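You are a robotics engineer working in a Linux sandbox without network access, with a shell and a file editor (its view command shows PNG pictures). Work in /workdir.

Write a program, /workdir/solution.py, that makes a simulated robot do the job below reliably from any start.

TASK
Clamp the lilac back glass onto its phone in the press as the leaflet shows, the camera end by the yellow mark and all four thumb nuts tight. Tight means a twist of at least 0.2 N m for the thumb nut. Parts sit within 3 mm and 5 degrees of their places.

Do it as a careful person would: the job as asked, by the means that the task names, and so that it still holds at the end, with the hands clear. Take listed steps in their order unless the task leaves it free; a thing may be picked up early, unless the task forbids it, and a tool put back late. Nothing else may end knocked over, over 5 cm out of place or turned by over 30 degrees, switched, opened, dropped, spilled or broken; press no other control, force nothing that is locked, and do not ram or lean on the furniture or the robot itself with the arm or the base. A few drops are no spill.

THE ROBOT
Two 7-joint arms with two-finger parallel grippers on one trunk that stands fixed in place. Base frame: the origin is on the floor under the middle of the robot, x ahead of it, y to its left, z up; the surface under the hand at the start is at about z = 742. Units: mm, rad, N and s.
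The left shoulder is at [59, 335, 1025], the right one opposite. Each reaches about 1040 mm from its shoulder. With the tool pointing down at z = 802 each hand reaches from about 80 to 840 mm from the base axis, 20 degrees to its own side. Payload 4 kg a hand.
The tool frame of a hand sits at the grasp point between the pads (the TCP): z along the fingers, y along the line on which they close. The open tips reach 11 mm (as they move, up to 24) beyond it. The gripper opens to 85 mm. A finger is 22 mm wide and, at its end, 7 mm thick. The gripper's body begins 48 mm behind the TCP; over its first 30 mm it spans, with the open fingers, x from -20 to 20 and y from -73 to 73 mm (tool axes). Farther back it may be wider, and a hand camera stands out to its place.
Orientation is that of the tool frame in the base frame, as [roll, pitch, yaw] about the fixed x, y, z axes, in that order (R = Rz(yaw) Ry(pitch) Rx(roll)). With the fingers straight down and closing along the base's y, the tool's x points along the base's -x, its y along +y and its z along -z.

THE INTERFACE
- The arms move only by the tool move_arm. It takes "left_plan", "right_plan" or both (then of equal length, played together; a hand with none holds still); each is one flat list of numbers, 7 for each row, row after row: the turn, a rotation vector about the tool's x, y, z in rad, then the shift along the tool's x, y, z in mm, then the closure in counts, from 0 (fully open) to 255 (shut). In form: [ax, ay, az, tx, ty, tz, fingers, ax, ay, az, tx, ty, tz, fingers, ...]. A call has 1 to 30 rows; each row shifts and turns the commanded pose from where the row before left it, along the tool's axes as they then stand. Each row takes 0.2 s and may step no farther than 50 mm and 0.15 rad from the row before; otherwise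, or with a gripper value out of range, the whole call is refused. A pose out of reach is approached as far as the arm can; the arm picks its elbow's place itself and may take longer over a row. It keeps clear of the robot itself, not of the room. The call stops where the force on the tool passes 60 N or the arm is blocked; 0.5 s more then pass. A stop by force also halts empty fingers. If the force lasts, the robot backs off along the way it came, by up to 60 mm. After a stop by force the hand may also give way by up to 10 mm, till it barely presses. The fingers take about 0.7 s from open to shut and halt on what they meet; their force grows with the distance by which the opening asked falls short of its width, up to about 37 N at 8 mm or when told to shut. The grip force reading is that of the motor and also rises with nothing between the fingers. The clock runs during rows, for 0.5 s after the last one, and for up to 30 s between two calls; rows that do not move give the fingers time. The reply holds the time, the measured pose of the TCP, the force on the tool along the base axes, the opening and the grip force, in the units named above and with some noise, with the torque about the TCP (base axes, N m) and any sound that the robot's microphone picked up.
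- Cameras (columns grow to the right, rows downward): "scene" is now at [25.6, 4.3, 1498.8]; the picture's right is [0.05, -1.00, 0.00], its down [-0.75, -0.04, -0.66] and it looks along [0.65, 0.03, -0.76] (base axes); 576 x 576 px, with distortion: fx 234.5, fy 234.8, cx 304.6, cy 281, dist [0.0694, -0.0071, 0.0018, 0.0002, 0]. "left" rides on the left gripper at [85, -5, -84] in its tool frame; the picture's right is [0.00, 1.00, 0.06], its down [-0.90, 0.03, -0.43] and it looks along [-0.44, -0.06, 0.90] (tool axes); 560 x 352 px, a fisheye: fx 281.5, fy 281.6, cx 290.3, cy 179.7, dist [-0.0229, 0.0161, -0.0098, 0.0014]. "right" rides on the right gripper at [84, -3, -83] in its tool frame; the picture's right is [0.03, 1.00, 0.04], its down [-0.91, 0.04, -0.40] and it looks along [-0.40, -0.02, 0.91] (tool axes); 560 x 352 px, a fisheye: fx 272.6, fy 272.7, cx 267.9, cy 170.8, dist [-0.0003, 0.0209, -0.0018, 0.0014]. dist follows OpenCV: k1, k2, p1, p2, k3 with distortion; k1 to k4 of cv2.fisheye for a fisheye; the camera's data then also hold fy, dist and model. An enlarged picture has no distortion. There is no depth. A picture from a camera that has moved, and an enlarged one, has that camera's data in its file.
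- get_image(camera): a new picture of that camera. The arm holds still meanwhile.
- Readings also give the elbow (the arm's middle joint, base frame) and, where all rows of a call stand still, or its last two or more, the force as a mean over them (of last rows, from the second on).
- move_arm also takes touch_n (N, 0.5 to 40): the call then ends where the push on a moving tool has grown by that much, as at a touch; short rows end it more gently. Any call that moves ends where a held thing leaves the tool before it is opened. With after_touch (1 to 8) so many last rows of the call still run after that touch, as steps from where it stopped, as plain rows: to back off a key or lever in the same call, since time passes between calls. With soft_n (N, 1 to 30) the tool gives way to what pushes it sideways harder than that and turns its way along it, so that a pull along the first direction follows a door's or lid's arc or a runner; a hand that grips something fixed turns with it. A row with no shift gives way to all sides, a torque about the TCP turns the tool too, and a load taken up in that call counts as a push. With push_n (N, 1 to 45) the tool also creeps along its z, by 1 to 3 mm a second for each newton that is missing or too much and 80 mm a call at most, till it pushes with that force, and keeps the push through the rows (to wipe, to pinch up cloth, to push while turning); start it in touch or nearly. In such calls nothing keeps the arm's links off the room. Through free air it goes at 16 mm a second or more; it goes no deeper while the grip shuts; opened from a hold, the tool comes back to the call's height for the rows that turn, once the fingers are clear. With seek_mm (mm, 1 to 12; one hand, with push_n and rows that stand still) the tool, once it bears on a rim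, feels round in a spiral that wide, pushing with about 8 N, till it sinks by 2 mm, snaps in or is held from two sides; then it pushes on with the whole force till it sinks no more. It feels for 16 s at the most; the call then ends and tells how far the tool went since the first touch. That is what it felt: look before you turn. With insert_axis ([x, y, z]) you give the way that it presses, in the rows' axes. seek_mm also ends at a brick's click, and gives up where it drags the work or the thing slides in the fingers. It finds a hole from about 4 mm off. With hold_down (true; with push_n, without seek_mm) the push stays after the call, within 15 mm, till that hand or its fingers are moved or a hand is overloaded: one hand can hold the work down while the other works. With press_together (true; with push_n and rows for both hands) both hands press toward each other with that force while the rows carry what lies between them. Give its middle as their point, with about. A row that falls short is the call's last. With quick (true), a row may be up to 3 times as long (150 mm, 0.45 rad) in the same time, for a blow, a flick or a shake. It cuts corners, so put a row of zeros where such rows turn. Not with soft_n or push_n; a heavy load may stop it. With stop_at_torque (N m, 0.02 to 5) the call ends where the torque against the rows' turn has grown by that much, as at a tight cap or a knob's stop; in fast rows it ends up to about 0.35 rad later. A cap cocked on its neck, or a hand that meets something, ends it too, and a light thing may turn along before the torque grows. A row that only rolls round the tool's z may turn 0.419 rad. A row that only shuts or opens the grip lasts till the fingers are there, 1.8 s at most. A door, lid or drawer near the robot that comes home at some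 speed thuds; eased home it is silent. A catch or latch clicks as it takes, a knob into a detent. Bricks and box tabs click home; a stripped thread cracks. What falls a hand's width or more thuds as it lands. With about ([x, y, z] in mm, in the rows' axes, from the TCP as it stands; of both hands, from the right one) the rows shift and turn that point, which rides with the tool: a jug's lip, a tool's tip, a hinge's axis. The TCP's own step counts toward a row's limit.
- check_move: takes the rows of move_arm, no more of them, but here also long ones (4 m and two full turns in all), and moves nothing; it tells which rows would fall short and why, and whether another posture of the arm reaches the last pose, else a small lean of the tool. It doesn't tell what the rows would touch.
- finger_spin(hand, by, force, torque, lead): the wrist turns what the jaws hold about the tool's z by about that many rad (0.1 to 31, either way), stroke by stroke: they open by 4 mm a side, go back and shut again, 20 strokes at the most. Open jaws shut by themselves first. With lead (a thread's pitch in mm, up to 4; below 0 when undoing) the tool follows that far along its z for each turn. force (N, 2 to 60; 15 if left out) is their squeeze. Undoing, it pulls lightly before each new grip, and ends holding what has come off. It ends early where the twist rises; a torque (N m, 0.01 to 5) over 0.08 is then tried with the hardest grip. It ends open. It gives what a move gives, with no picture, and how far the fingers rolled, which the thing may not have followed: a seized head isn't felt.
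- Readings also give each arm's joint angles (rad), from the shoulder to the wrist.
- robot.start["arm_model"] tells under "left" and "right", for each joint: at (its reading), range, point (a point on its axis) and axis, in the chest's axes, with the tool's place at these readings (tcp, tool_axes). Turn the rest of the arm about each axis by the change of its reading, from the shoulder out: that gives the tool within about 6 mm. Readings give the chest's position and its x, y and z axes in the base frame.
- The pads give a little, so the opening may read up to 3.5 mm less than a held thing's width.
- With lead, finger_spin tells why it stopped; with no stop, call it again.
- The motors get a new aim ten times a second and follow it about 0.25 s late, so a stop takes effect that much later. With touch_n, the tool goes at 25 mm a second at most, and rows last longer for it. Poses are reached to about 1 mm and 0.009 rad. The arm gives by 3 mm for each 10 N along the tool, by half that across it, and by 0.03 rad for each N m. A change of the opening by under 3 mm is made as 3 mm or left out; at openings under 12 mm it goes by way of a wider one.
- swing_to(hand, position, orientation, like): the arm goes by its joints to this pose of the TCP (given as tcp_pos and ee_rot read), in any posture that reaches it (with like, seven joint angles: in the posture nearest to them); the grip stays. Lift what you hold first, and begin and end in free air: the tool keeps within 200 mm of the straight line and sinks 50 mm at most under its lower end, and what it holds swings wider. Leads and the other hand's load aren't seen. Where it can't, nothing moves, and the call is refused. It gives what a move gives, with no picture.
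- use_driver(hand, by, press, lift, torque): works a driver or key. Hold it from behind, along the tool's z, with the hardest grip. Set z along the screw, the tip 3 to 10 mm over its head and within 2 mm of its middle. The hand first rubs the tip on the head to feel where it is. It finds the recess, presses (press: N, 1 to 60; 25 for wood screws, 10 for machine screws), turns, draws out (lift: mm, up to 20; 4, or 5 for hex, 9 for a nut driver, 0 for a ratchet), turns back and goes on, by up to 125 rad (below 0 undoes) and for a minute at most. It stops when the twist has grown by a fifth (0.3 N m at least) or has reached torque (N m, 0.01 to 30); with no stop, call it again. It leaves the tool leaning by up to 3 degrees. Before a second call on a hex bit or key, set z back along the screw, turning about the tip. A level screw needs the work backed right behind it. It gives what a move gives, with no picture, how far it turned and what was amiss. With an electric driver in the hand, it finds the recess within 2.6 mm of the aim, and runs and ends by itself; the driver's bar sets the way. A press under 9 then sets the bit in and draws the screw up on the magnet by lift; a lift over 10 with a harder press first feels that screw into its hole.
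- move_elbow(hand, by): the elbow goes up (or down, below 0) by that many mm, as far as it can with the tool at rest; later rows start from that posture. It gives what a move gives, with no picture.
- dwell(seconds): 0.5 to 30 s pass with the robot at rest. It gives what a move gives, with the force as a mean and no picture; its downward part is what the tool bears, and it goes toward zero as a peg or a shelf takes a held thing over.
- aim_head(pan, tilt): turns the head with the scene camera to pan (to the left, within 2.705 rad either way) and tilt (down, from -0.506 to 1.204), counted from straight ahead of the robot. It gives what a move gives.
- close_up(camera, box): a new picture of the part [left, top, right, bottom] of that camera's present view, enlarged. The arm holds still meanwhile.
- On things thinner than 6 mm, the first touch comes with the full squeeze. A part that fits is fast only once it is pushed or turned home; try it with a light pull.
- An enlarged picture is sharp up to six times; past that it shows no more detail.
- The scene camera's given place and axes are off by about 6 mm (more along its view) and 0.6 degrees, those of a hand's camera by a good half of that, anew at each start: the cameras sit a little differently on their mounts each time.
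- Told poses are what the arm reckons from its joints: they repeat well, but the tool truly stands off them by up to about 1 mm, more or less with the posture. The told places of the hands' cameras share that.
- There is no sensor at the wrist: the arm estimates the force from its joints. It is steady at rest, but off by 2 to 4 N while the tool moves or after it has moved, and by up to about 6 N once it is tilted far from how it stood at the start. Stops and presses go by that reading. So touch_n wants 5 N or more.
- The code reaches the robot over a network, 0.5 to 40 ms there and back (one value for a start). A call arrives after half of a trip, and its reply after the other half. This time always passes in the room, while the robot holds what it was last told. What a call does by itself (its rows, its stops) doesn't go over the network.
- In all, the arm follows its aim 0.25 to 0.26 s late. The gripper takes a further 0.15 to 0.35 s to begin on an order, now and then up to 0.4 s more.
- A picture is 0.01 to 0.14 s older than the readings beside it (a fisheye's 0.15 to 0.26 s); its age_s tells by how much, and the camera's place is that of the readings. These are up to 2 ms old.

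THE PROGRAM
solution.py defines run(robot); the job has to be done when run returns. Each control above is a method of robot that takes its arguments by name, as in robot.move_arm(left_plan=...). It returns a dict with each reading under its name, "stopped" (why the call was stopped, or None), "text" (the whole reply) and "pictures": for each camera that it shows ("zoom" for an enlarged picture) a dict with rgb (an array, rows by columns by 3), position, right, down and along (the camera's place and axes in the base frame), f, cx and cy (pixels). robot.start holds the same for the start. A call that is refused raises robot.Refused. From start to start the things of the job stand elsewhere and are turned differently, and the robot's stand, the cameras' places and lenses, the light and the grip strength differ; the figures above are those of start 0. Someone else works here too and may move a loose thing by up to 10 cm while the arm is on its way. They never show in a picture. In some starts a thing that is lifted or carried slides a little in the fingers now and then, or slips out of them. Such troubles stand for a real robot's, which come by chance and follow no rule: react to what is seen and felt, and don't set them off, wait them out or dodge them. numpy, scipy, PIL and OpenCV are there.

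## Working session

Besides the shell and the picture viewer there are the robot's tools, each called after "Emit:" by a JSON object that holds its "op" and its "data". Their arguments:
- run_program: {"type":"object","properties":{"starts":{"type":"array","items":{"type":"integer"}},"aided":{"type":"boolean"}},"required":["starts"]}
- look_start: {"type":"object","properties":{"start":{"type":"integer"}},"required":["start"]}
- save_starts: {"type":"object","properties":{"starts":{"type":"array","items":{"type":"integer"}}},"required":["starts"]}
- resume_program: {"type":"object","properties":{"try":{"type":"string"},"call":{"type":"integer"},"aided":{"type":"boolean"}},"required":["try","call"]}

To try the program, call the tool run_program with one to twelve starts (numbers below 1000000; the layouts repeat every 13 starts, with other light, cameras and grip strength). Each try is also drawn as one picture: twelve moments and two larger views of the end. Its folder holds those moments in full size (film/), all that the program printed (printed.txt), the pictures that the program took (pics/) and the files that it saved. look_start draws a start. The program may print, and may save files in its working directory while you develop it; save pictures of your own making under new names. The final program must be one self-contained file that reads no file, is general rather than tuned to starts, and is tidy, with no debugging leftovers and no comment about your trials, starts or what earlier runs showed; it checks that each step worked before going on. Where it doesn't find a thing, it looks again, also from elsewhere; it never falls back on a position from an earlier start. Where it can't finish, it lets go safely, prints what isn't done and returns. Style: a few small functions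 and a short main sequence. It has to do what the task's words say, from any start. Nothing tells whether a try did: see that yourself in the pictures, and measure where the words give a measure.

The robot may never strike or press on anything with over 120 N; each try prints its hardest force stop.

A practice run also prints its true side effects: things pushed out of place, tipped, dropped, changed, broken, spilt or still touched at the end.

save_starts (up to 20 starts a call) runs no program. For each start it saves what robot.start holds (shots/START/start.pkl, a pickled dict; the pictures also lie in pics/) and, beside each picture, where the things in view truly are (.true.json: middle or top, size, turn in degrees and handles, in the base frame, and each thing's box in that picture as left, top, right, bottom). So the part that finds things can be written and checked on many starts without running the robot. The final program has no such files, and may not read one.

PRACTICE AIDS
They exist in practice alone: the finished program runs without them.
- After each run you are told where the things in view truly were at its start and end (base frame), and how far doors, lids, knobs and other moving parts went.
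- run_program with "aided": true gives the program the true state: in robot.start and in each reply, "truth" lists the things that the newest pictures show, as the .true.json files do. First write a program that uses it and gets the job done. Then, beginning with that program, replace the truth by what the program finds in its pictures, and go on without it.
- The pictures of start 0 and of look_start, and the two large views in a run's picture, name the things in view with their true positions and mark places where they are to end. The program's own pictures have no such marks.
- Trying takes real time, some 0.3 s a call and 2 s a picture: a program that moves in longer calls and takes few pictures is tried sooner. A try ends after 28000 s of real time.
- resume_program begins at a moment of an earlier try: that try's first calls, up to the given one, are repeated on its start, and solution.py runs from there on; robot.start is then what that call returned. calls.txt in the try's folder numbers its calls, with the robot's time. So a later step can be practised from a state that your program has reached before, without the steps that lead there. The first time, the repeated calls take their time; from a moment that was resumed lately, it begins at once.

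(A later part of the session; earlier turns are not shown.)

```bash
cd /workdir/dev && ls && wc -l p[0-9]_*.py && cat mk.sh && cat p1_head.py p2_parts.py
```

```text
cal1.py
carries.py
e1.py
e10.py
e2.py
e3.py
e4.py
e5.py
e6.py
e7.py
e8.py
e9.py
ed.py
ev.sh
fake.py
geo1.py
harness.py
layouts.py
lg.sh
lib0.py
mk.sh
mont.py
p1_head.py
p2_parts.py
p3_vision.py
p4_hand.py
p5_job.py
p6_pick.py
p7_put.py
p8_main.py
plan.py
rv.py
slides.py
vis.py
x0.npy
   82 p1_head.py
   95 p2_parts.py
  200 p3_vision.py
  167 p4_hand.py
  185 p5_job.py
  213 p6_pick.py
  157 p7_put.py
   28 p8_main.py
 1127 total
#!/bin/bash
cd /workdir/dev
if [ -n "$1" ]; then cat p[0-9]_*.py harness.py $1 > ../solution.py; else cat p[0-9]_*.py > ../solution.py; fi
python3 -m py_compile ../solution.py
"""Clamps the back glass onto its phone in the press, in the order of the leaflet.

Poses are 4 x 4 matrices in the base frame, in mm. A part's frame lies in the middle of its
underside, with x along its length, toward the camera end or the yellow mark.
"""
from contextlib import suppress
from dataclasses import dataclass, field
from itertools import product

import cv2
import numpy as np
from scipy.optimize import least_squares
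from scipy.spatial.transform import Rotation

inv, norm = np.linalg.inv, np.linalg.norm


class Retry(Exception):
    """This attempt at a step has failed, and another may work."""


class GiveUp(Exception):
    """The job can't be finished."""


# ---------------------------------------------------------------- geometry

def shift(x=0.0, y=0.0, z=0.0):
    pose = np.eye(4)
    pose[:3, 3] = x, y, z
    return pose


def turn(x=0.0, y=0.0, z=0.0):
    """The turn by a rotation vector, in degrees."""
    pose = np.eye(4)
    pose[:3, :3] = cv2.Rodrigues(np.radians([x, y, z]))[0]
    return pose


def nudge(six):
    return shift(*six[:3]) @ turn(*six[3:6])


def rotvec(pose):
    return Rotation.from_matrix(pose[:3, :3]).as_rotvec(degrees=True)


def apply(pose, points):
    return np.asarray(points, float) @ pose[:3, :3].T + pose[:3, 3]


def bearing(vector):
    return np.degrees(np.arctan2(vector[1], vector[0]))


def yaw_of(pose):
    return bearing(pose[:3, 0])


def apart(pose, other):
    """The level distance between two poses."""
    return norm(pose[:2, 3] - other[:2, 3])


def lean(pose):
    return np.degrees(np.arccos(min(1.0, abs(pose[2, 2]))))


def wrap(angle, period=360):
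    return (angle + period / 2) % period - period / 2


def upright(place, yaw):
    return shift(*place[:3]) @ turn(z=yaw)


def tool_pose(place, yaw, tilt=0.0):
    """Fingers down and the camera toward yaw; with a tilt the fingertips point that way too."""
    return upright(place, yaw) @ turn(y=-tilt) @ turn(x=180)


# ---------------------------------------------------------------- the parts

def rim(length, width, corner, z, at=(0, 0), wall=0.0, bright=0, hole=False, pitch=3.0):
    """Edge points of a rounded rectangle. A row holds the place, the direction off the face, the
    height of the wall beneath, and +1 or -1 if the face is surely brighter or darker."""
    corners = np.array([[1, 1], [-1, 1], [-1, -1], [1, -1], [1, 1]]) * (np.array([length, width]) / 2 - corner)
    rows = []
    for side in range(4):
        steps = max(4, int(corner * 1.6 / pitch)) if corner else 0
        for angle in (side + (np.arange(steps) + 0.5) / max(steps, 1)) * np.pi / 2:
            out = np.array([np.cos(angle), np.sin(angle)])
            rows.append([*(corners[side] + corner * out), *out])
        out = np.array([[0, 1], [-1, 0], [0, -1], [1, 0]][side])
        run = corners[side + 1] - corners[side]
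        steps = int(norm(run) / pitch)
        rows += [[*(corners[side] + corner * out + run * (k + 0.5) / steps), *out] for k in range(steps)]
    sign = -1 if hole else 1
    return np.array([[x + at[0], y + at[1], z, sign * u, sign * v, 0, wall, bright] for x, y, u, v in rows])


def disc(diameter, z, at=(0, 0), **how):
    return rim(diameter, diameter, diameter / 2, z, at, pitch=1.5, **how)


def mark(corners, z):
    """Edge points of a bright polygon whose corners run anticlockwise."""
    rows = []
    for a, b in zip(np.array(corners), np.roll(corners, -1, axis=0)):
        u, v = (b - a) / norm(b - a)
        rows += [[*(a + (b - a) * s), z, v, -u, 0, 0, 1] for s in np.linspace(0.12, 0.88, 16)]
    return np.array(rows)


@dataclass(eq=False)
class Kind:
    name: str
    size: tuple         # length, width and height of the body
    period: int         # the turn after which it looks the same; 0 if it is round
    patch: np.ndarray   # points on its face that show its colour
    colour: tuple       # range of hue in degrees, of saturation, and of brightness against the scene
    edges: np.ndarray

    @property
    def large(self):
        return self.size[0] > 100


STUDS = [(80, 42), (-80, -42), (80, -42), (-80, 42)]
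SIDE_PINS = [(x, y) for x in (30, -45) for y in (33, -33)]
END_PINS = [(x, y) for x in (72, -72) for y in (14, -14)]
BED, STUD_TOP, END_PIN_TOP, KNOB_TOP, KNOB_WIDTH, RACK_HEIGHT, MAT = 16, 60.3, 28, 44, 30, 14, 2

PRESS = Kind("press base", (190, 110, BED), 360, disc(5, BED, (48, 47.5)), (20, 70, 0.35, 1, 0.7, 9), np.vstack(
    [rim(190, 110, 6, BED - 0.5, wall=BED - 0.5, pitch=5), mark([(48, 38), (60.2, 52.3), (35.8, 52.3)], BED)]
    + [disc(4, STUD_TOP, at) for at in STUDS] + [disc(3.5, 32, at, bright=1) for at in SIDE_PINS]
    + [disc(2.5, END_PIN_TOP, at, bright=1) for at in END_PINS]))
STOP = Kind("end stop", (48, 18, 16), 180, disc(12, 16), (190, 255, 0.25, 1, 0.3, 9), np.vstack(
    [rim(48, 18, 0, 16, wall=16, pitch=1.5)]
    + [disc(5.9, 16, (x, 0), hole=True, bright=1) for x in (14, -14)]))
PAD = Kind("plain pad", (124, 58, 5), 180, rim(100, 44, 9, 5), (-30, 22, 0.4, 1, 0.4, 9),
           rim(124, 58, 3, 5, wall=5))
PHONE = Kind("phone", (124, 58, 8), 360, disc(28, 8, (-6, 0)), (-10, 45, 0.25, 1, 0.4, 9), np.vstack(
    [rim(124, 58, 7, 7, wall=6), rim(113, 47, 3, 8.2), disc(38, 8.2, (-6, 0)),
     disc(18, 8.2, (-6, 0), bright=-1), rim(25, 17, 4, 10, (43, -12))]))
GLASS = Kind("back glass", (124, 58, 1), 360, rim(80, 44, 9, 1, (-15, 0)), (235, 335, 0.1, 0.7, 0.4, 9), np.vstack(
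    [rim(124, 58, 7, 1, wall=1), rim(28, 20, 4, 1, (43, -12), wall=1, hole=True, pitch=2)]))
WINDOW_PAD = Kind("windowed pad", (124, 58, 5), 360, rim(80, 44, 9, 5, (-15, 0)), (22, 60, 0.45, 1, 0.6, 9), np.vstack(
    [rim(124, 58, 3, 5, wall=5), rim(28, 20, 4, 5, (43, -12), wall=5, hole=True, pitch=2)]))
PLATE = Kind("pressure plate", (186, 106, 10), 180, disc(90, 10), (-180, 180, 0, 0.4, 0.4, 9), np.vstack(
    [rim(186, 106, 0, 10, wall=10, pitch=4)] + [disc(7.3, 10, at, hole=True) for at in STUDS]))
SPACER = Kind("spacer", (16, 16, 10), 0, disc(11.4, 10), (-180, 180, 0, 0.42, 1.0, 9), np.vstack(
    [disc(16, 10, wall=10), disc(6.9, 10, hole=True)]))
NUT = Kind("thumb nut", (26, 26, 14), 0, disc(16, 14), (25, 65, 0.3, 1, 0.5, 9), np.vstack(
    [disc(25.2, 14, wall=10.7), disc(5.4, 14, bright=-1)]))

FLAT = (PAD, PHONE, GLASS, WINDOW_PAD)

# The steps of the leaflet: each part with its seat in the frame of the press.
PLATE_TOP, NUT_START, NUT_HOME = 44.7, 58.6, 54.4
STEPS = ([(STOP, upright((x, 0, BED), 90)) for x in (72, -72)]
         + [(PAD, shift(z=BED)), (PHONE, shift(z=21)), (GLASS, shift(z=29)), (WINDOW_PAD, shift(z=30)),
            (PLATE, shift(z=35))]
         + [(SPACER, shift(*stud, PLATE_TOP)) for stud in STUDS] + [(NUT, shift(*stud, NUT_START)) for stud in STUDS])

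# How each part is held: its width between the fingers and the height of the fingertips over its underside.
GRIPS = {STOP: (18, 3), PAD: (58, -1.2), PHONE: (58, -1.5), GLASS: (58, -4.5), WINDOW_PAD: (58, -2),
         PLATE: (KNOB_WIDTH, 22), SPACER: (16, 2), NUT: (26.5, 3)}


@dataclass(eq=False)
class Thing:
    kind: Kind
    pose: np.ndarray
```

```bash
cd /workdir/dev && cat p3_vision.py
```

```text
# ---------------------------------------------------------------- seeing

def sample(image, pixels):
    pixels = pixels.astype(np.float32)
    return cv2.remap(image, pixels[..., 0], pixels[..., 1], cv2.INTER_LINEAR, borderMode=cv2.BORDER_REPLICATE)


def body(kind, pose, grow=0.0):
    """A part as a box: the pose of its middle and its half sizes."""
    return pose @ shift(z=kind.size[2] / 2), np.array(kind.size) / 2 + grow


def footprint(kind, pose):
    """Points all over the underside of a part."""
    x, y = np.meshgrid(*[np.linspace(-size / 2, size / 2, size // 14 + 2) for size in kind.size[:2]])
    return apply(pose, np.c_[x.ravel(), y.ravel(), np.zeros(x.size)])


def camera_pose(picture):
    pose = shift(*picture["position"])
    pose[:3, :3] = np.transpose([picture[axis] for axis in ("right", "down", "along")])
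    return pose


class View:
    """A picture without distortion, with its camera's corrected pose and the boxes that block its sight."""

    def __init__(self, picture, correction, boxes):
        self.rgb = np.asarray(picture["rgb"], np.float32)
        self.pose = camera_pose(picture) @ correction
        self.eye, self.f, self.centre = self.pose[:3, 3], picture["f"], np.array([picture["cx"], picture["cy"]])
        self.boxes = boxes

    def project(self, points):
        local = (points - self.eye) @ self.pose[:3, :3]
        return local[..., :2] / np.maximum(local[..., 2:], 1) * self.f + self.centre

    def sees(self, points):
        pixels = self.project(points)
        seen = ((pixels > 4) & (pixels < np.array(self.rgb.shape[1::-1]) - 5)).all(axis=-1)
        for pose, half in self.boxes:
            eye = apply(inv(pose), self.eye)
            ray = apply(inv(pose), points) - eye + 1e-9
            near, far = (-half - eye) / ray, (half - eye) / ray
            enter, leave = np.minimum(near, far).max(axis=-1), np.maximum(near, far).min(axis=-1)
            seen &= (enter > leave) | (enter > 1) | (leave < 0)
        return seen


def visible_edges(kind, pose, view):
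    """The edges in sight. Where a wall shows, its foot is the outline, and its top counts if well apart."""
    edges = kind.edges
    tops, feet = apply(pose, edges[:, :3]), edges.copy()
    feet[:, 2] -= edges[:, 6]
    shows = (edges[:, 6] > 0) & (np.sum((edges[:, 3:6] @ pose[:3, :3].T) * (view.eye - tops), axis=1) > 0)
    pixels, normals, _ = edge_pixels(edges, pose, view)
    clear = np.abs(np.sum((view.project(apply(pose, feet[:, :3])) - pixels) * normals, axis=1)) > 5
    feet[:, 7] = 0
    edges = np.vstack([edges[~shows | clear], feet[shows]])
    weights = np.r_[np.where(shows, 0.6, 1.0)[~shows | clear], np.full(shows.sum(), 0.3)]
    seen = view.sees(apply(pose, edges[:, :3]))
    return edges[seen], weights[seen]


def edge_pixels(edges, pose, view):
    """The pixels of edge points, the normals there, and the pixels per mm."""
    points = apply(pose, edges[:, :3])
    pixels = view.project(points)
    along = view.project(apply(pose, edges[:, :3] + np.cross([0, 0, 0.1], edges[:, 3:6]))) - pixels
    normals = along[:, ::-1] * [-1, 1] / (norm(along, axis=1, keepdims=True) + 1e-9)
    return pixels, normals, view.f / np.maximum((points - view.eye) @ view.pose[:3, 2], 1)


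def match_edges(kind, pose, view, reach):
    """Looks up to reach mm across each edge for a step in colour. Gives the edges, the pixels of the
    steps, their normals in mm per pixel, and weights that are 0 where there is no step."""
    edges, weights = visible_edges(kind, pose, view)
    if not len(edges):
        return edges, np.zeros((0, 2)), np.zeros((0, 2)), weights
    pixels, normals, scale = edge_pixels(edges, pose, view)
    span = np.maximum(reach * scale, 1.5)[:, None]
    offsets = np.arange(-np.ceil(span.max()) - 2, np.ceil(span.max()) + 2.1, 0.5)
    line = pixels[:, None] + offsets[:, None] * normals[:, None]
    aside = normals[:, None, ::-1] * [-1, 1]
    profile = sum(sample(view.rgb, line + k * aside) for k in (-0.8, 0, 0.8)) / 3
    slope = (profile[:, :-4] + profile[:, 1:-3] - profile[:, 3:-1] - profile[:, 4:]) / 3
    grey = slope.mean(axis=2)
    step = np.hypot(grey, 1.5 * norm(slope - grey[..., None], axis=2)) * (grey * edges[:, 7:] >= 0)
    before, here, after, offsets = step[:, :-2], step[:, 1:-1], step[:, 2:], offsets[3:-3]
    peaks = (here >= before) & (here > after) & (np.abs(offsets) <= span) & (here > 3)
    score = peaks * np.sqrt(here) * np.exp(-(offsets / span) ** 2)
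    best = np.arange(len(edges)), score.argmax(axis=1)
    fine = (before - after)[best] / np.minimum((before - 2 * here + after)[best], -1e-6) / 4
    found = pixels + (offsets[best[1]] + np.clip(fine, -0.25, 0.25))[:, None] * normals
    return edges, found, normals / scale[:, None], weights * peaks[best] * np.minimum(here[best] / 12, 1)


def misses(match, pose, view):
    """How far each edge lies from the step that was found for it, in mm."""
    edges, found, normals, _ = match
    return np.sum((view.project(apply(pose, edges[:, :3])) - found) * normals, axis=1)


def agreement(kind, pose, view):
    """The share of the edges in sight that the picture shows where this pose has them."""
    match, weights = match_edges(kind, pose, view, 1.0), visible_edges(kind, pose, view)[1]
    hits = (match[3] > 0) & (np.abs(misses(match, pose, view)) < np.maximum(0.4, 0.8 * norm(match[2], axis=1)))
    return weights[hits].sum() / max(weights.sum(), 0.15 * len(kind.edges))


def refine(kind, guess, view, spread, reaches=(2.5, 1.5, 1.0, 0.7, 0.7)):
    """The pose that fits the picture best, and how well it does. spread tells how far it is expected
    to be off the guess, in mm along the part's axes and in degrees about them."""
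    off = np.zeros(6)
    for reach in reaches:
        match, start = match_edges(kind, guess @ nudge(off * spread), view, reach), off
        error, *others = [misses(match, guess @ nudge((start + probe) * spread), view)
                          for probe in np.eye(7, 6, -1) * 1e-3]
        slopes = (np.transpose(others) - error[:, None]) / 1e-3
        for _ in range(8):
            left = error + slopes @ (off - start)
            weighted = slopes.T * match[3] / (1 + (left / (0.6 * reach)) ** 2) ** 2 / 0.25 ** 2
            off = off - np.linalg.solve(weighted @ slopes + np.eye(6), weighted @ left + off)
    pose = guess @ nudge(off * spread)
    return pose, agreement(kind, pose, view)


def in_sight(kind, pose, view):
    return view.sees(apply(pose, kind.edges[:, :3])).mean() > (0.7 if kind.large else 0.9)


def colour_fits(kind, pose, view):
    ring = apply(pose, kind.patch[:, :3])
    ring = ring[view.sees(ring)]
    if not len(ring):
        return False
    hue, saturation, value = cv2.cvtColor(sample(view.rgb, view.project(ring)[None]), cv2.COLOR_RGB2HSV)[0].T
    low, high = np.reshape(kind.colour, (3, 2)).T
    seen = np.c_[(hue - low[0]) % 360 + low[0], saturation, value / np.median(view.rgb[::8, ::8].max(axis=2))]
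    return np.mean(((seen >= low) & (seen <= high)).all(axis=1)) > 0.5


def search(kind, view, place, radius):
    """Upright poses at the height of place and within radius of it where the picture has the part's
    outline and colour, the likeliest first."""
    top = kind.size[2]
    edges = kind.edges[np.abs(kind.edges[:, 2] - top) < 3]
    cell, arm = np.clip(kind.size[0] / 50, 0.7, 2.5), np.hypot(*kind.size[:2]) / 2
    half, extent = int(arm / cell) + 2, int((radius + arm) / cell)
    rows, columns = np.mgrid[-extent:extent + 1, -extent:extent + 1] * cell
    grid = np.stack([columns, rows, np.full(rows.shape, top)], axis=-1) + place[:3]
    blur = max(0.6, 0.5 * cell * view.f / norm(view.eye - place[:3]))
    flat = sample(cv2.GaussianBlur(view.rgb, (0, 0), blur), view.project(grid))
    flat = 2 * flat - flat.mean(axis=2, keepdims=True)
    slope = cv2.Sobel(flat, cv2.CV_32F, 1, 0) + 1j * cv2.Sobel(flat, cv2.CV_32F, 0, 1)
    lines = (slope ** 2).sum(axis=2) / ((np.abs(slope) ** 2).sum(axis=2) + 70 ** 2) * view.sees(grid)
    best, best_yaw = np.zeros(rows.shape, np.float32), np.zeros(rows.shape)
    for yaw in np.arange(0, kind.period or 1, np.degrees(1.5 * cell / arm)):
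        spin = np.exp(1j * np.radians(yaw))
        at = (edges[:, 0] + 1j * edges[:, 1]) * spin / cell
        stencil = np.zeros((2 * half + 1, 2 * half + 1), np.complex64)
        np.add.at(stencil, (np.rint(at.imag).astype(int) + half, np.rint(at.real).astype(int) + half),
                  ((edges[:, 3] + 1j * edges[:, 4]) * spin) ** 2 / len(edges))
        score = sum(cv2.filter2D(part(lines).astype(np.float32), -1, part(stencil).copy(),
                                 borderType=cv2.BORDER_CONSTANT) for part in (np.real, np.imag))
        best_yaw[score > best] = yaw
        best = np.maximum(best, score)
    peaks = (best == cv2.dilate(best, np.ones((9, 9)))) & (best > 0.3) & (np.hypot(rows, columns) <= radius)
    poses = [upright(grid[at] - [0, 0, top], best_yaw[at])
             for at in sorted(zip(*np.nonzero(peaks)), key=lambda at: -best[at])[:40]]
    return [pose for pose in poses if colour_fits(kind, pose, view)]


def detect(kind, view, place, radius, depth, rises=(0,), slant=0):
    """All such parts within radius of place, the nearest first. They are sought at these rises over
    place, and may lie about depth off them and lean by about slant."""
    spread, reaches = (8, 8, depth, slant, slant, 5 * bool(kind.period)), (6, 5, 4) * bool(slant) + (4, 2.5, 1.5, 1, 0.7)
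    fits = [refine(kind, guess, view, spread, reaches if kind.large else reaches[-5:])
            for rise in rises for guess in search(kind, view, place + [0, 0, rise], radius)[:3 if kind.large else 8]]
    found = []
    for pose, score in sorted(fits, key=lambda fit: -fit[1]):
        if score > (0.76 if kind in FLAT else 0.62) and all(apart(pose, other) > kind.size[1] * 0.8 for other in found):
            found.append(pose)
    return sorted(found, key=lambda pose: apart(pose, shift(*place)))


def find_stud(view, top):
    """Where the top of a stud is, within 3.5 mm of the guess: the place at which its flat end, its
    shoulder and its two flanks stand out most."""
    flank = np.cross([0, 0, 1], view.eye - top)
    flanks = [[*(3 * side * flank / norm(flank) - [0, 0, drop]), *(side * flank / norm(flank)), 0, 0]
              for side in (1, -1) for drop in np.linspace(1, 5, 8)]
    pixels, normals, scale = edge_pixels(np.vstack([disc(4.1, 0), disc(4.1, 0), disc(6, -1), flanks]), shift(*top), view)
    places = top + np.mgrid[-3.5:3.6:0.1, -3.5:3.6:0.1, :1].reshape(3, -1).T
    at = pixels + (view.project(places) - view.project(top))[:, None]
    smooth, across = cv2.GaussianBlur(view.rgb, (0, 0), 1), 0.15 * scale[:, None] * normals
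    steps = norm(sample(smooth, at + across) - sample(smooth, at - across), axis=2)
    return places[np.argmax((steps / (steps + 20)).sum(axis=1))]
```

```bash
cd /workdir/dev && cat p4_hand.py p5_job.py
```

```text
# ---------------------------------------------------------------- a hand

SHOULDER, ARM_SPAN, WRIST_TO_TCP = np.array([59.0, 335.0, 1025.0]), 731, 309.5
FINGER_WIDTH, FULL_OPENING = 22, 85.3
HOVER = 70      # how far above a grasp the hand stops to look
SHORT = "out of reach"


def tip_depth(opening):
    """How far the fingertips, which swing on links, reach beyond the TCP."""
    return np.sqrt(57.5 ** 2 - (opening / 2 - 5.5) ** 2) - 33


def tips_at(place, yaw, opening, tilt=0.0):
    """The tool pose that has the lowest edge of the fingertips at the height of place."""
    corner = FINGER_WIDTH / 2 * abs(np.sin(np.radians(tilt)))
    return shift(z=corner) @ tool_pose(place, yaw, tilt) @ shift(z=-tip_depth(opening))


def follow(paths, **options):
    """Runs one or both hands through their poses, a row each. Gives why it was stopped, or None."""
    for first in range(0, max(map(len, paths.values())), 30):
        plans = {}
        for hand, poses in paths.items():
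            batch = [hand.aim] + poses[first:first + 30]
            steps, hand.aim = [inv(a) @ b for a, b in zip(batch, batch[1:])], batch[-1]
            plans[f"{hand.side}_plan"] = [float(x) for step in steps
                                          for x in (*np.radians(rotvec(step)), *step[:3, 3], hand.closure)]
        reply = hand.robot.move_arm(**plans, **options)
        stopped = reply["stopped"] or (SHORT if SHORT in reply["text"] else None)
        for hand in paths:
            hand.read(reply)
            if stopped or "push_n" in options:
                hand.aim = hand.pose
        if stopped and "left the tool" in stopped:
            raise Retry("it slipped out of the fingers")
        if stopped:
            return stopped
    return None


class Hand:
    """One arm with its gripper and camera. pose is where the tool is, aim where it is told to be, and
    load the thing that it holds, in the tool's frame."""

    def __init__(self, robot, side):
        self.robot, self.side = robot, side
        self.sign = 1 if side == "left" else -1
        self.shoulder = SHOULDER * [1, self.sign, 1]
        self.read(robot.start)
        self.aim, self.closure, self.load, self.table = self.pose, 0, None, None
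        lens = robot.start["pictures"][side]
        self.lens = lens["f"], np.array([lens["cx"], lens["cy"]]), np.array(lens["rgb"].shape[1::-1])
        self.mount, self.correction = inv(self.pose) @ camera_pose(lens), np.eye(4)

    def read(self, reply):
        self.pose = shift(*reply[f"{self.side}_tcp_pos"])
        self.pose[:3, :3] = Rotation.from_euler("xyz", reply[f"{self.side}_ee_rot"]).as_matrix()
        self.opening, self.force = reply[f"{self.side}_grip_width"], norm(reply[f"{self.side}_force"])
        self.wrist = -self.sign * np.degrees(reply[f"{self.side}_joint angles"][6])
        return reply

    def outward(self, place):
        return bearing(place[:2] - self.shoulder[:2])

    def roll(self, pose):
        """About how far the wrist is rolled from the middle of its range at this pose, in degrees."""
        return wrap(yaw_of(pose) - self.outward(pose[:, 3]))

    def reaches(self, pose):
        return norm(apply(pose, [0, 0, -WRIST_TO_TCP]) - self.shoulder) < ARM_SPAN and abs(self.roll(pose)) < 160

    def approaches(self, pose):
        return self.reaches(shift(4) @ pose) and self.reaches(shift(4) @ pose @ shift(z=-HOVER))

    def path(self, goals, step):
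        """Poses along straight lines through the goals, turning the way round that the wrist allows."""
        poses, roll = [self.aim], self.wrist + wrap(self.roll(self.aim) - self.wrist)
        for goal in goals:
            start = poses[-1]
            spin = wrap(yaw_of(goal) - yaw_of(start))
            roll += spin + self.outward(start[:, 3]) - self.outward(goal[:, 3])
            if abs(roll) > 180 and abs(spin) > 10:
                spin, roll = spin + wrap(roll) - roll, wrap(roll)
            slant = inv(upright(start[:, 3], yaw_of(start))) @ start
            swing = rotvec(inv(upright(goal[:, 3], yaw_of(goal)) @ slant) @ goal)
            way = goal[:3, 3] - start[:3, 3]
            count = int(np.ceil(max(norm(way) / step, (abs(spin) + norm(swing)) / 8.4) - 1e-6))
            poses += [upright(start[:3, 3] + way * s, yaw_of(start) + spin * s) @ slant @ turn(*swing * s)
                      for s in np.arange(1, count + 1) / max(count, 1)]
        return poses[1:] or [goals[-1]]

    def move(self, *goals, step=45.0, rest=0, **options):
        return follow({self: self.path(goals, step) + [goals[-1]] * rest}, **options)

    def go(self, *goals, step=45.0):
        """Moves through free air, and makes up for what the arm ends off the last goal."""
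        for _ in range(3):
            if self.move(*goals, step=step, rest=2) not in (None, SHORT) or self.force > 10:
                raise Retry(f"the {self.side} hand met something on its way")
            goals, self.aim = goals[-1:], goals[-1]
            off = np.r_[self.pose[:3, 3] - self.aim[:3, 3], rotvec(self.pose @ inv(self.aim))]
            drift = off - np.clip(off, *np.outer([-1, 1], [0.5] * 3 + [0.3] * 3))
            drift += np.clip(drift, -0.25, 0.25)
            self.aim = shift(*self.aim[:3, 3]) @ nudge(drift) @ shift(*-self.aim[:3, 3]) @ self.aim
            if np.abs(drift).max() < 0.5:
                return
        if np.abs(drift).max() > 3:
            self.aim = self.pose
            raise Retry(f"the {self.side} arm falls short")

    def lifted(self, pose, floor):
        """The pose raised till the fingertips and the load are no lower than floor."""
        lowest = footprint(self.load.kind, pose @ self.load.pose)[:, 2].min() if self.load else np.inf
        return shift(z=max(0.0, floor - min(lowest, pose[2, 3] - tip_depth(11)))) @ pose

    def travel(self, goal, floor, step=45.0):
        """Goes up, across and down."""
        self.go(self.lifted(self.aim, floor), self.lifted(goal, floor), goal, step=step)

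    def open(self, opening):
        closure = int(np.clip(round((FULL_OPENING - opening) * 3), 0, 255))
        if closure != self.closure:
            self.closure = closure
            follow({self: [self.aim]})

    def holds(self, kind):
        return abs(self.opening + 1 - GRIPS[kind][0]) < 3.5 and self.opening > FULL_OPENING - self.closure / 3 + 3

    def spin(self, by, **how):
        """Turns the nut between the fingers down its thread, and lets go of it."""
        reply = self.read(self.robot.finger_spin(hand=self.side, by=by, lead=1, **how))
        self.aim, self.closure = self.pose, round((FULL_OPENING - self.opening) * 3)
        return reply

    def park(self):
        home = tool_pose((480, 400 * self.sign, 990), -15 * self.sign)
        if norm(self.aim[:3, 3] - home[:3, 3]) > 20:
            self.move(shift(z=max(0.0, 900 - self.aim[2, 3])) @ self.aim, home)

    def boxes(self):
        """The gripper as boxes: the fingers, their links and the palm."""
        half, tip = self.opening / 2, tip_depth(self.opening)
        blocks = [((0, side * (half + out), tip - back), size) for side in (1, -1)
                  for out, back, size in ((6, 19, (12, 7, 20)), (12, 62, (17, 19, 26)))]
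        return [(self.pose @ shift(*at), np.array(size)) for at, size in blocks + [((0, 0, -70), (20, 73, 24))]]

    def look(self, place, radius, boxes=()):
        """An enlarged picture of the ball of this radius about place."""
        f, centre, size = self.lens
        ray = apply(inv(self.pose @ self.mount @ self.correction), place[:3])
        middle = centre + f * np.arctan2(norm(ray[:2]), ray[2]) * ray[:2] / (norm(ray[:2]) + 1e-9)
        half = np.clip(f * np.arctan2(radius, norm(ray)), size[0] / 12, size / 2)
        middle = np.clip(middle, half, size - half)
        reply = self.robot.close_up(camera=self.side, box=[int(x) for x in (*(middle - half), *(middle + half))])
        return View(reply["pictures"]["zoom"], self.correction, self.boxes() + list(boxes))

    def viewpoint(self, place, distance, yaw=None):
        """A tool pose from which the camera sees place clear of the fingers, leaning no more than it must."""
        yaw = self.outward(place) if yaw is None else yaw
        for tilt in range(0, 65, 5):
            pose = tool_pose(place, yaw, tilt) @ shift(*-apply(self.mount @ turn(x=10), [0, 0, distance]))
            if self.reaches(shift(15) @ pose):
                break
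        return pose


# ---------------------------------------------------------------- the job

TABLE_GUESS, TABLE_FRONT = 742, 330
WORK_SPOT = (495, 0)     # both arms reach the whole press here with the fingers straight down
LOOKOUTS = [(740, 290), (740, 60), (740, -170), (520, -170), (520, 200), (740, -330), (820, -50), (820, 180)]
BENCH = np.array([[330, -420], [930, 480]])


@dataclass
class Job:
    hands: list
    busy: Hand = None                               # the hand at work
    press: np.ndarray = None                        # where the press base is
    home: np.ndarray = None                         # where it stood at first
    mishap: np.ndarray = None                       # where the last attempt at this step failed
    loose: list = field(default_factory=list)       # things on the bench
    fitted: list = field(default_factory=list)      # things in the press, in its frame
    rack: list = field(default_factory=list)        # poses at which things were taken from the rack
    failed: list = field(default_factory=list)      # tool poses that have been tried in vain at this step

    def floor(self):
        """The height above which the way is free."""
        return (TABLE_GUESS + 30 if self.press is None else self.press[2, 3]) + (92 if self.face().kind is PLATE else 76)

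    def mat(self):
        return self.press[2, 3] + MAT

    def on_rack(self, pose):
        return pose[2, 3] > self.mat() + RACK_HEIGHT / 2 and apart(pose, self.press) > 170

    def level(self, pose):
        """The height of the mat, the rack or the closed press, whichever is nearest."""
        levels = np.array([MAT, MAT + RACK_HEIGHT, PLATE_TOP]) + self.press[2, 3]
        return levels[np.argmin(np.abs(levels - pose[2, 3]))]

    def face(self):
        """What shows of the press from above."""
        return next((thing for thing in self.fitted if thing.kind is PLATE), Thing(PRESS, np.eye(4)))

    def stack(self):
        return [body(thing.kind, self.press @ thing.pose, 0.5) for thing in self.fitted]

    def note(self, seen):
        self.loose = [thing for thing in self.loose
                      if thing.kind is not seen.kind or apart(thing.pose, seen.pose) > 0.8 * seen.kind.size[1]] + [seen]

    def use(self, hand):
        for other in self.hands:
            if other is not hand:
                other.park()
        if hand.table:
            self.press[2, 3] = hand.table
        self.busy = hand
        return hand

    def nearest_hand(self, place):
        return min(self.hands, key=lambda hand: norm(hand.shoulder[:2] - place[:2]))


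def look_at(job, hand, place, distance, radius, yaw=None):
    job.use(hand).travel(hand.viewpoint(place, distance, yaw), job.floor())
    hand.open(FULL_OPENING)
    return hand.look(place, radius)


def find_press(job, first):
    face = job.face()
    for x, y in [first] + LOOKOUTS:
        hand = job.nearest_hand(np.array([x, y]))
        place = np.array([x, y, (hand.table or TABLE_GUESS) + face.pose[2, 3]])
        depth, rises = (1, [0]) if hand.table else (14, [0, -14, 14])
        found = detect(face.kind, look_at(job, hand, place, 380, 240), place, 230, depth, rises)
        if found:
            pose = found[0] @ inv(face.pose)
            flipped = face.kind is PLATE and pose[:3, 0] @ job.press[:3, 0] < 0
            job.press = upright((*pose[:2, 3], hand.table or pose[2, 3]), yaw_of(pose) + 180 * flipped)
            return
    raise GiveUp("the press is nowhere to be seen")


def touch_bed(job, hand):
    """Feels for the bed of the empty press with the fingertips and gives the height of the press."""
    pose = tips_at(apply(job.press, [0, 0, BED]), -90 * hand.sign, 20)
    hand.open(20)
    hand.travel(shift(z=25) @ pose, job.floor())
    for _ in range(6):
        hand.move(shift(z=-25) @ pose, step=4, touch_n=6)
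        touched = hand.pose[2, 3]
        hand.move(shift(z=-1.5) @ hand.aim)
        if touched - hand.pose[2, 3] < 0.6:
            height = job.press[2, 3] + hand.pose[2, 3] - pose[2, 3]
            hand.move(shift(z=80) @ pose)
            return height
    raise GiveUp("the bed of the press can't be felt")


def calibrate(job, hand):
    """Corrects the pose of the hand's camera, so that the press is seen at one place from all sides,
    and at the height at which the fingers feel it."""
    sights = []
    for yaw in (0, 90, -90, -170):
        view = look_at(job, hand, apply(job.press, [0, 0, BED]), 220, 125, yaw * hand.sign)
        for pose in detect(PRESS, view, job.press[:3, 3], 30, 12)[:1]:
            pose = refine(PRESS, pose, view, (3, 3, 3, 1, 1, 1), (1.5, 1, 0.7, 0.7))[0]
            sights.append((view.pose @ inv(hand.correction), inv(view.pose) @ pose))
            job.press = upright(pose[:, 3], yaw_of(pose))
    if len(sights) < 3:
        raise Retry("the press base isn't where it was")
    job.press[2, 3] = touch_bed(job, hand)

    def errors(x):
        press = job.press @ upright((x[6], x[7], 0), x[8])
        offs = [inv(press) @ told @ nudge(x) @ seen for told, seen in sights]
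        return np.concatenate([np.r_[off[:3, 3] / 0.4, rotvec(off) / 0.12] for off in offs]
                              + [x[:6] / [3, 3, 8, 0.3, 0.3, 0.3]])

    best = least_squares(errors, np.zeros(9))
    if np.abs(best.fun).max() > 8:
        raise Retry("the views of the press base disagree")
    hand.correction, hand.table = nudge(best.x), job.press[2, 3]
    job.press = job.press @ upright((*best.x[6:8], 0), best.x[8])


def draw_press(job):
    """Takes the empty press by its two nearest studs and slides it to the work spot."""
    centre, yaw = job.press[:3, 3], wrap(yaw_of(job.press) + 90, 180)
    holds = {hand: tips_at((-STUDS[0][1], STUDS[0][0] * hand.sign, BED + 21), 90 * hand.sign, 6, -8)
             for hand in job.hands}
    for hand in sorted(job.hands, key=lambda hand: apart(hand.aim, job.press)):
        start = upright(centre, yaw) @ holds[hand]
        hand.travel(shift(z=50) @ start, job.floor())
        hand.open(26)
        if hand.move(start, step=5, touch_n=9):
            hand.move(shift(z=4) @ hand.aim)
    for hand in job.hands:
        hand.open(0)
    way = np.r_[WORK_SPOT - centre[:2], 0]
    shares = np.linspace(0, 1, 3 + int(norm(way) / 8))[1:]
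    with suppress(Retry):
        follow({hand: [upright(centre + way * [s, s * s, 0], yaw * (1 - s * s)) @ hold for s in shares]
                for hand, hold in holds.items()})
    for hand in job.hands:
        hand.open(26)
    follow({hand: [shift(z=z) @ hand.aim for z in (30, 60, 90)] for hand in job.hands})


def set_up(job):
    """Finds the press, draws it within easy reach of both arms and calibrates their cameras on it."""
    find_press(job, (700, 20) if job.press is None else job.press[:2, 3])
    job.home = job.press if job.home is None else job.home
    if norm(job.press[:2, 3] - WORK_SPOT) > 25:
        draw_press(job)
        find_press(job, WORK_SPOT)
    if norm(job.press[:2, 3] - WORK_SPOT) > 25:
        raise Retry("the press didn't follow the hands")
    for hand in sorted(job.hands, key=lambda hand: apart(hand.aim, job.press)):
        if not hand.table:
            calibrate(job, hand)


def survey(job, *lookouts):
    """Notes the loose things that lie round each lookout, and forgets those that have gone from there."""
    for x, y in lookouts:
        place = np.array([x, y, job.mat()])
        view = look_at(job, job.nearest_hand(place), place, 400, 215)
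        view.boxes += [body(PRESS, job.press, 1)] + job.stack()
        job.loose = [thing for thing in job.loose if not in_sight(thing.kind, thing.pose, view)]
        for kind in dict(STEPS[len(job.fitted):]):
            depth, rises = (3, [0, RACK_HEIGHT]) if kind in FLAT else (1, [0])
            for pose in detect(kind, view, place, 300, depth, rises):
                if in_sight(kind, pose, view) and (np.clip(pose[:2, 3], *BENCH) == pose[:2, 3]).all():
                    job.note(Thing(kind, pose))


def hunt(job, kind, place):
    """Looks round place for parts of this kind that have come to lie on other things or askew."""
    place = np.array([*place[:2], job.mat()])
    view = look_at(job, job.nearest_hand(place), place, 290, 140)
    for pose in detect(kind, view, place, 110, 8, (0, 15, 30, 45, 60), 10):
        known = [thing.pose for thing in job.loose if thing.kind is kind]
        known += [job.press @ thing.pose for thing in job.fitted if thing.kind is kind]
        if all(norm(pose[:3, 3] - other[:3, 3]) > 9 for other in known) or (kind.large and lean(pose) > 3):
            job.note(Thing(kind, pose))
```

```bash
cd /workdir/dev && cat p6_pick.py
```

```text
# ---------------------------------------------------------------- picking up

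LEAN_LIMIT = 25     # how far the tool may lean while it puts a part in


def room(job, points, without=None):
    """The least level distance of these points from anything that stands higher than they do."""
    boxes = [body(thing.kind, thing.pose) for thing in job.loose if thing is not without]
    boxes += [body(PRESS, job.press)] + job.stack() + [body(GLASS, shift(z=-7) @ pose) for pose in job.rack]
    posts = [(*at, STUD_TOP, 3) for at in STUDS] + [(*at, 32, 3) for at in SIDE_PINS + END_PINS]
    posts += [(0, 0, job.face().pose[2, 3] + KNOB_TOP, KNOB_WIDTH / 2)] * (job.face().kind is PLATE)
    boxes += [(job.press @ shift(x, y), (radius, radius, top)) for x, y, top, radius in posts]
    poses, halves = map(np.array, zip(*boxes))
    local = (points - poses[:, None, :3, 3]) @ poses[:, :3, :3]
    gaps = norm(np.maximum(np.abs(local) - halves[:, None], 0)[..., :2], axis=2)
    return gaps[local[..., 2] <= halves[:, 2:]].min(initial=99)


def fingers(pose, opening):
    """Points round the two fingers, a little above their tips."""
    return apply(pose, [(x, side * (opening / 2 + out), tip_depth(opening) - 1)
                        for x in (-11, 0, 11) for side in (1, -1) for out in (-2, 7)])


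def wide(kind):
    """The opening with which the fingers pass a part."""
    return GRIPS[kind][0] + (14 if kind.large else 9)


def tried(job, pose):
    return sum(apart(pose, other) < 8 and abs(wrap(yaw_of(pose) - yaw_of(other), 180)) < 25 for other in job.failed)


def easiest(hand, load, pose):
    """Of the poses in which the held part looks the same as in this one, the easiest on the wrist."""
    period = load.kind.period or 1
    return pose @ turn(z=-period * round(hand.roll(pose @ inv(load.pose)) / period))


def serves(job, hand, load, seat):
    """Whether a part that is held like this can go into its seat."""
    end = easiest(hand, load, job.press @ seat) @ inv(load.pose)
    return lean(end) < LEAN_LIMIT and hand.reaches(shift(z=HOVER) @ end)


def grasps(job, thing, pose, seat):
    """The ways to take a thing that lies at this pose, each as its cost, the hand and the tool pose."""
    kind = thing.kind
    width, tips = GRIPS[kind]
    yaws = (90, 270) if kind is PLATE else (0, 180) if kind.period else range(0, 360, 15)
    for hand, yaw, along in product(job.hands, yaws, (0, -12, 12) if kind in FLAT else (0,)):
        tilted = (pose @ tips_at((along, 0, tips), yaw, width, tilt) for tilt in range(0, 1 if kind in FLAT else 50, 4))
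        grasp = next(filter(hand.approaches, tilted), None)
        if grasp is None:
            continue
        load, gap = Thing(kind, inv(grasp) @ pose), room(job, fingers(grasp, wide(kind)), thing)
        rolls = hand.roll(grasp), hand.roll(easiest(hand, load, job.press @ seat) @ inv(load.pose))
        cost = np.abs(rolls).max() + 0.2 * np.ptp(rolls) + 15 * max(0, 14 - gap) + 12 * lean(load.pose) + 3 * abs(along)
        if kind not in FLAT or (gap > 1 and not tried(job, grasp)):
            yield cost + 200 * (gap < 1) + 300 * tried(job, grasp) + 300 * (not serves(job, hand, load, seat)), hand, grasp


def confirm(job, hand, thing, pose):
    """Looks at a loose thing again from just above a tool pose. Gives that pose corrected."""
    job.use(hand).travel(pose @ shift(z=-HOVER), job.floor())
    hand.open(FULL_OPENING)
    view, level, found = hand.look(thing.pose[:, 3], thing.kind.size[0] / 2 + 30), job.level(thing.pose), []
    if abs(level - thing.pose[2, 3]) < 6 and not (thing.kind.large and lean(thing.pose) > 3):
        found = detect(thing.kind, view, np.r_[thing.pose[:2, 3], level], 25, 0.1)
    found = found or detect(thing.kind, view, thing.pose[:3, 3], 25, 6, slant=10)
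    job.loose.remove(thing)
    if not found:
        raise Retry("it is no longer where it was")
    spin = yaw_of(thing.pose) - yaw_of(found[0])
    before, thing.pose = thing.pose, found[0] @ turn(z=spin - wrap(spin, 180) * bool(thing.kind.period))
    return thing.pose @ inv(before) @ pose


def grip(job, hand, thing, grasp):
    """Brings the fingers down beside the thing, takes it and lifts it."""
    kind = thing.kind
    hand.open(wide(kind))
    hand.go(grasp @ shift(z=-(30 if kind is PLATE else 20)))
    job.failed.append(grasp)
    if hand.move(grasp, step=5, touch_n=9) and hand.pose[2, 3] > grasp[2, 3] + 3:
        raise Retry("the fingers met something beside it")
    held = inv(hand.pose) @ thing.pose
    hand.open(GRIPS[kind][0] - 9)
    if not hand.holds(kind):
        raise Retry("it isn't between the fingers")
    job.failed.pop()
    hand.load = Thing(kind, shift(y=-held[1, 3]) @ held)
    if kind in FLAT and job.on_rack(thing.pose) and lean(thing.pose) < 1:
        job.rack.append(thing.pose)
    hand.move(shift(z=4) @ hand.aim, shift(z=4) @ hand.aim @ shift(z=-26), step=13)


def pusher(job, thing, heading):
    """The hand, tool pose and opening for sliding a flat part toward heading: the fingertips go on top
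    of the glass, and behind the edge of the others."""
    hand = job.nearest_hand(thing.pose[:, 3])
    side = 90 if thing.kind is GLASS else 90 * round((heading + 180 - yaw_of(thing.pose)) / 90)
    edge, depth = thing.kind.size[:2] if side % 180 else thing.kind.size[1::-1]
    place = apply(thing.pose @ turn(z=side), (0 if thing.kind is GLASS else depth / 2 + 17, 0, 0.8))
    opening = 0.35 * edge
    yaw = hand.outward(place) + wrap(yaw_of(thing.pose) + side - hand.outward(place), 180)
    tilted = (tips_at(place, yaw, opening, tilt) for tilt in range(0, 55, 3))
    return hand, next(filter(hand.approaches, tilted), None), opening


def lanes(job, thing, seat):
    """The ways to slide a flat part till it can be taken, each as its cost and the shift."""
    rails = [bearing((pose - thing.pose)[:, 3]) for pose in job.rack[:1] if job.on_rack(thing.pose)]
    for heading in rails or range(0, 360, 15):
        hand, start, opening = pusher(job, thing, heading)
        if start is None:
            continue
        cost = 3 * abs(wrap(heading - yaw_of(thing.pose), 90)) + 300 * tried(job, start)
        cost += 100 * max(0, 3 - room(job, fingers(start, opening), thing))
        grips = [np.inf] * 2
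        for distance in range(10, 260, 10):
            way = apply(turn(z=heading), (distance, 0, 0))
            pose = shift(*way) @ thing.pose
            cost += 5 + 8 * max(0, 6 - room(job, footprint(thing.kind, pose), thing))
            grips.append(min((option[0] for option in grasps(job, thing, pose, seat)), default=np.inf))
            yield cost + min(max(grips[-3:]), 1e4 - distance * 10), way


def slide(job, thing, way):
    """Slides a flat part over what it lies on, and looks where it has got to."""
    hand, start, opening = pusher(job, thing, bearing(way))
    job.failed.append(start)
    start = confirm(job, hand, thing, start)
    hand.open(opening)
    hand.go(start @ shift(z=-15))
    if thing.kind is GLASS:
        hand.move(start, step=3)
        hand.move(start, start, shift(*way) @ start, step=5, push_n=6)
    elif not hand.move(start, step=3, touch_n=8) or hand.pose[2, 3] < start[2, 3] + 2:
        hand.move(shift(*way) @ hand.aim, step=5, touch_n=15)
        hand.move(shift(*-4 * way / norm(way)) @ hand.aim)
    hand.move(hand.aim @ shift(z=-HOVER))
    survey(job, thing.pose[:2, 3] + way[:2])


def take_at_edge(job, glass):
    """Slides the glass part way over the table's front edge, camera end last, and takes it there."""
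    hand = job.nearest_hand(glass.pose[:, 3])
    width, tips = GRIPS[GLASS]
    probe = tips_at((TABLE_FRONT - 70, job.press[1, 3] + 185 * hand.sign, hand.table - 10), 0, width)
    job.use(hand).travel(shift(z=25) @ probe, job.floor())
    hand.open(width)
    if hand.move(probe, step=5, touch_n=8) or not hand.move(shift(140) @ probe, step=4, touch_n=7):
        raise Retry("the table's edge can't be felt")
    goal = upright((hand.pose[0, 3] + 20, probe[1, 3], hand.table), 0)
    hand.move(shift(-15) @ hand.aim)
    press = tips_at((16, 0, 1), 90, 18)
    press = min(press, press @ turn(z=180), key=lambda pose: abs(hand.roll(glass.pose @ pose)))
    start = confirm(job, hand, glass, glass.pose @ press)
    hand.open(18)
    hand.go(shift(z=12) @ start)
    hand.move(shift(z=-3) @ start, step=3, touch_n=6)
    aside = shift(0, goal[1, 3] - start[1, 3]) @ hand.aim
    hand.move(hand.aim, hand.aim, aside, shift(z=hand.aim[2, 3] - (goal @ press)[2, 3]) @ goal @ press, step=6, push_n=6)
    job.loose.append(Thing(GLASS, goal))
    glass = job.loose[-1]
    grip(job, hand, glass, confirm(job, hand, glass, goal @ tips_at((-25, 0, tips), 0, width)))
    return hand


def set_down(job, hand):
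    """Puts what the hand holds on a free place within easy reach; the glass goes back on the rack."""
    load = hand.load
    spots = [upright((x, y, job.mat()), yaw_of(job.press)) for x in range(440, 700, 20) for y in range(-280, 281, 20)]
    spots = [easiest(hand, load, spot) @ inv(load.pose) for spot in (job.rack if load.kind is GLASS and job.rack else spots)]
    spots = [spot for spot in spots if hand.approaches(spot)]
    rest = min(spots, key=lambda spot: apart(spot, job.press) - 20 * min(30, room(job, footprint(load.kind, spot @ load.pose))))
    hand.travel(shift(z=12) @ rest, job.floor(), step=30)
    hand.move(shift(z=-3) @ rest, step=3, touch_n=9)
    hand.open(wide(load.kind))
    hand.load = None
    hand.move(hand.aim @ shift(z=-HOVER))
    job.loose.append(Thing(load.kind, rest @ load.pose))


def find(job, kind):
    for lookout in LOOKOUTS + [None]:
        things = [thing for thing in job.loose if thing.kind is kind]
        if things:
            return things
        if lookout:
            survey(job, lookout)
    raise GiveUp(f"no {kind.name} is to be seen")


def pick(job, kind, seat):
    """Picks up a part of this kind so that it can go into its seat, if need be after moving it."""
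    for _ in range(5):
        things = find(job, kind)
        options = [(*option, thing) for thing in things for option in grasps(job, thing, thing.pose, seat)]
        if kind is GLASS and things[0].pose[2, 3] < job.mat() + 5:
            return take_at_edge(job, things[0])
        if not options:
            slide(job, things[0], min(lanes(job, things[0], seat), key=lambda lane: lane[0])[1])
            continue
        _, hand, grasp, thing = min(options, key=lambda option: option[0])
        grip(job, hand, thing, confirm(job, hand, thing, grasp))
        if serves(job, hand, hand.load, seat):
            return hand
        set_down(job, hand)
    raise Retry("it stays out of reach")
```

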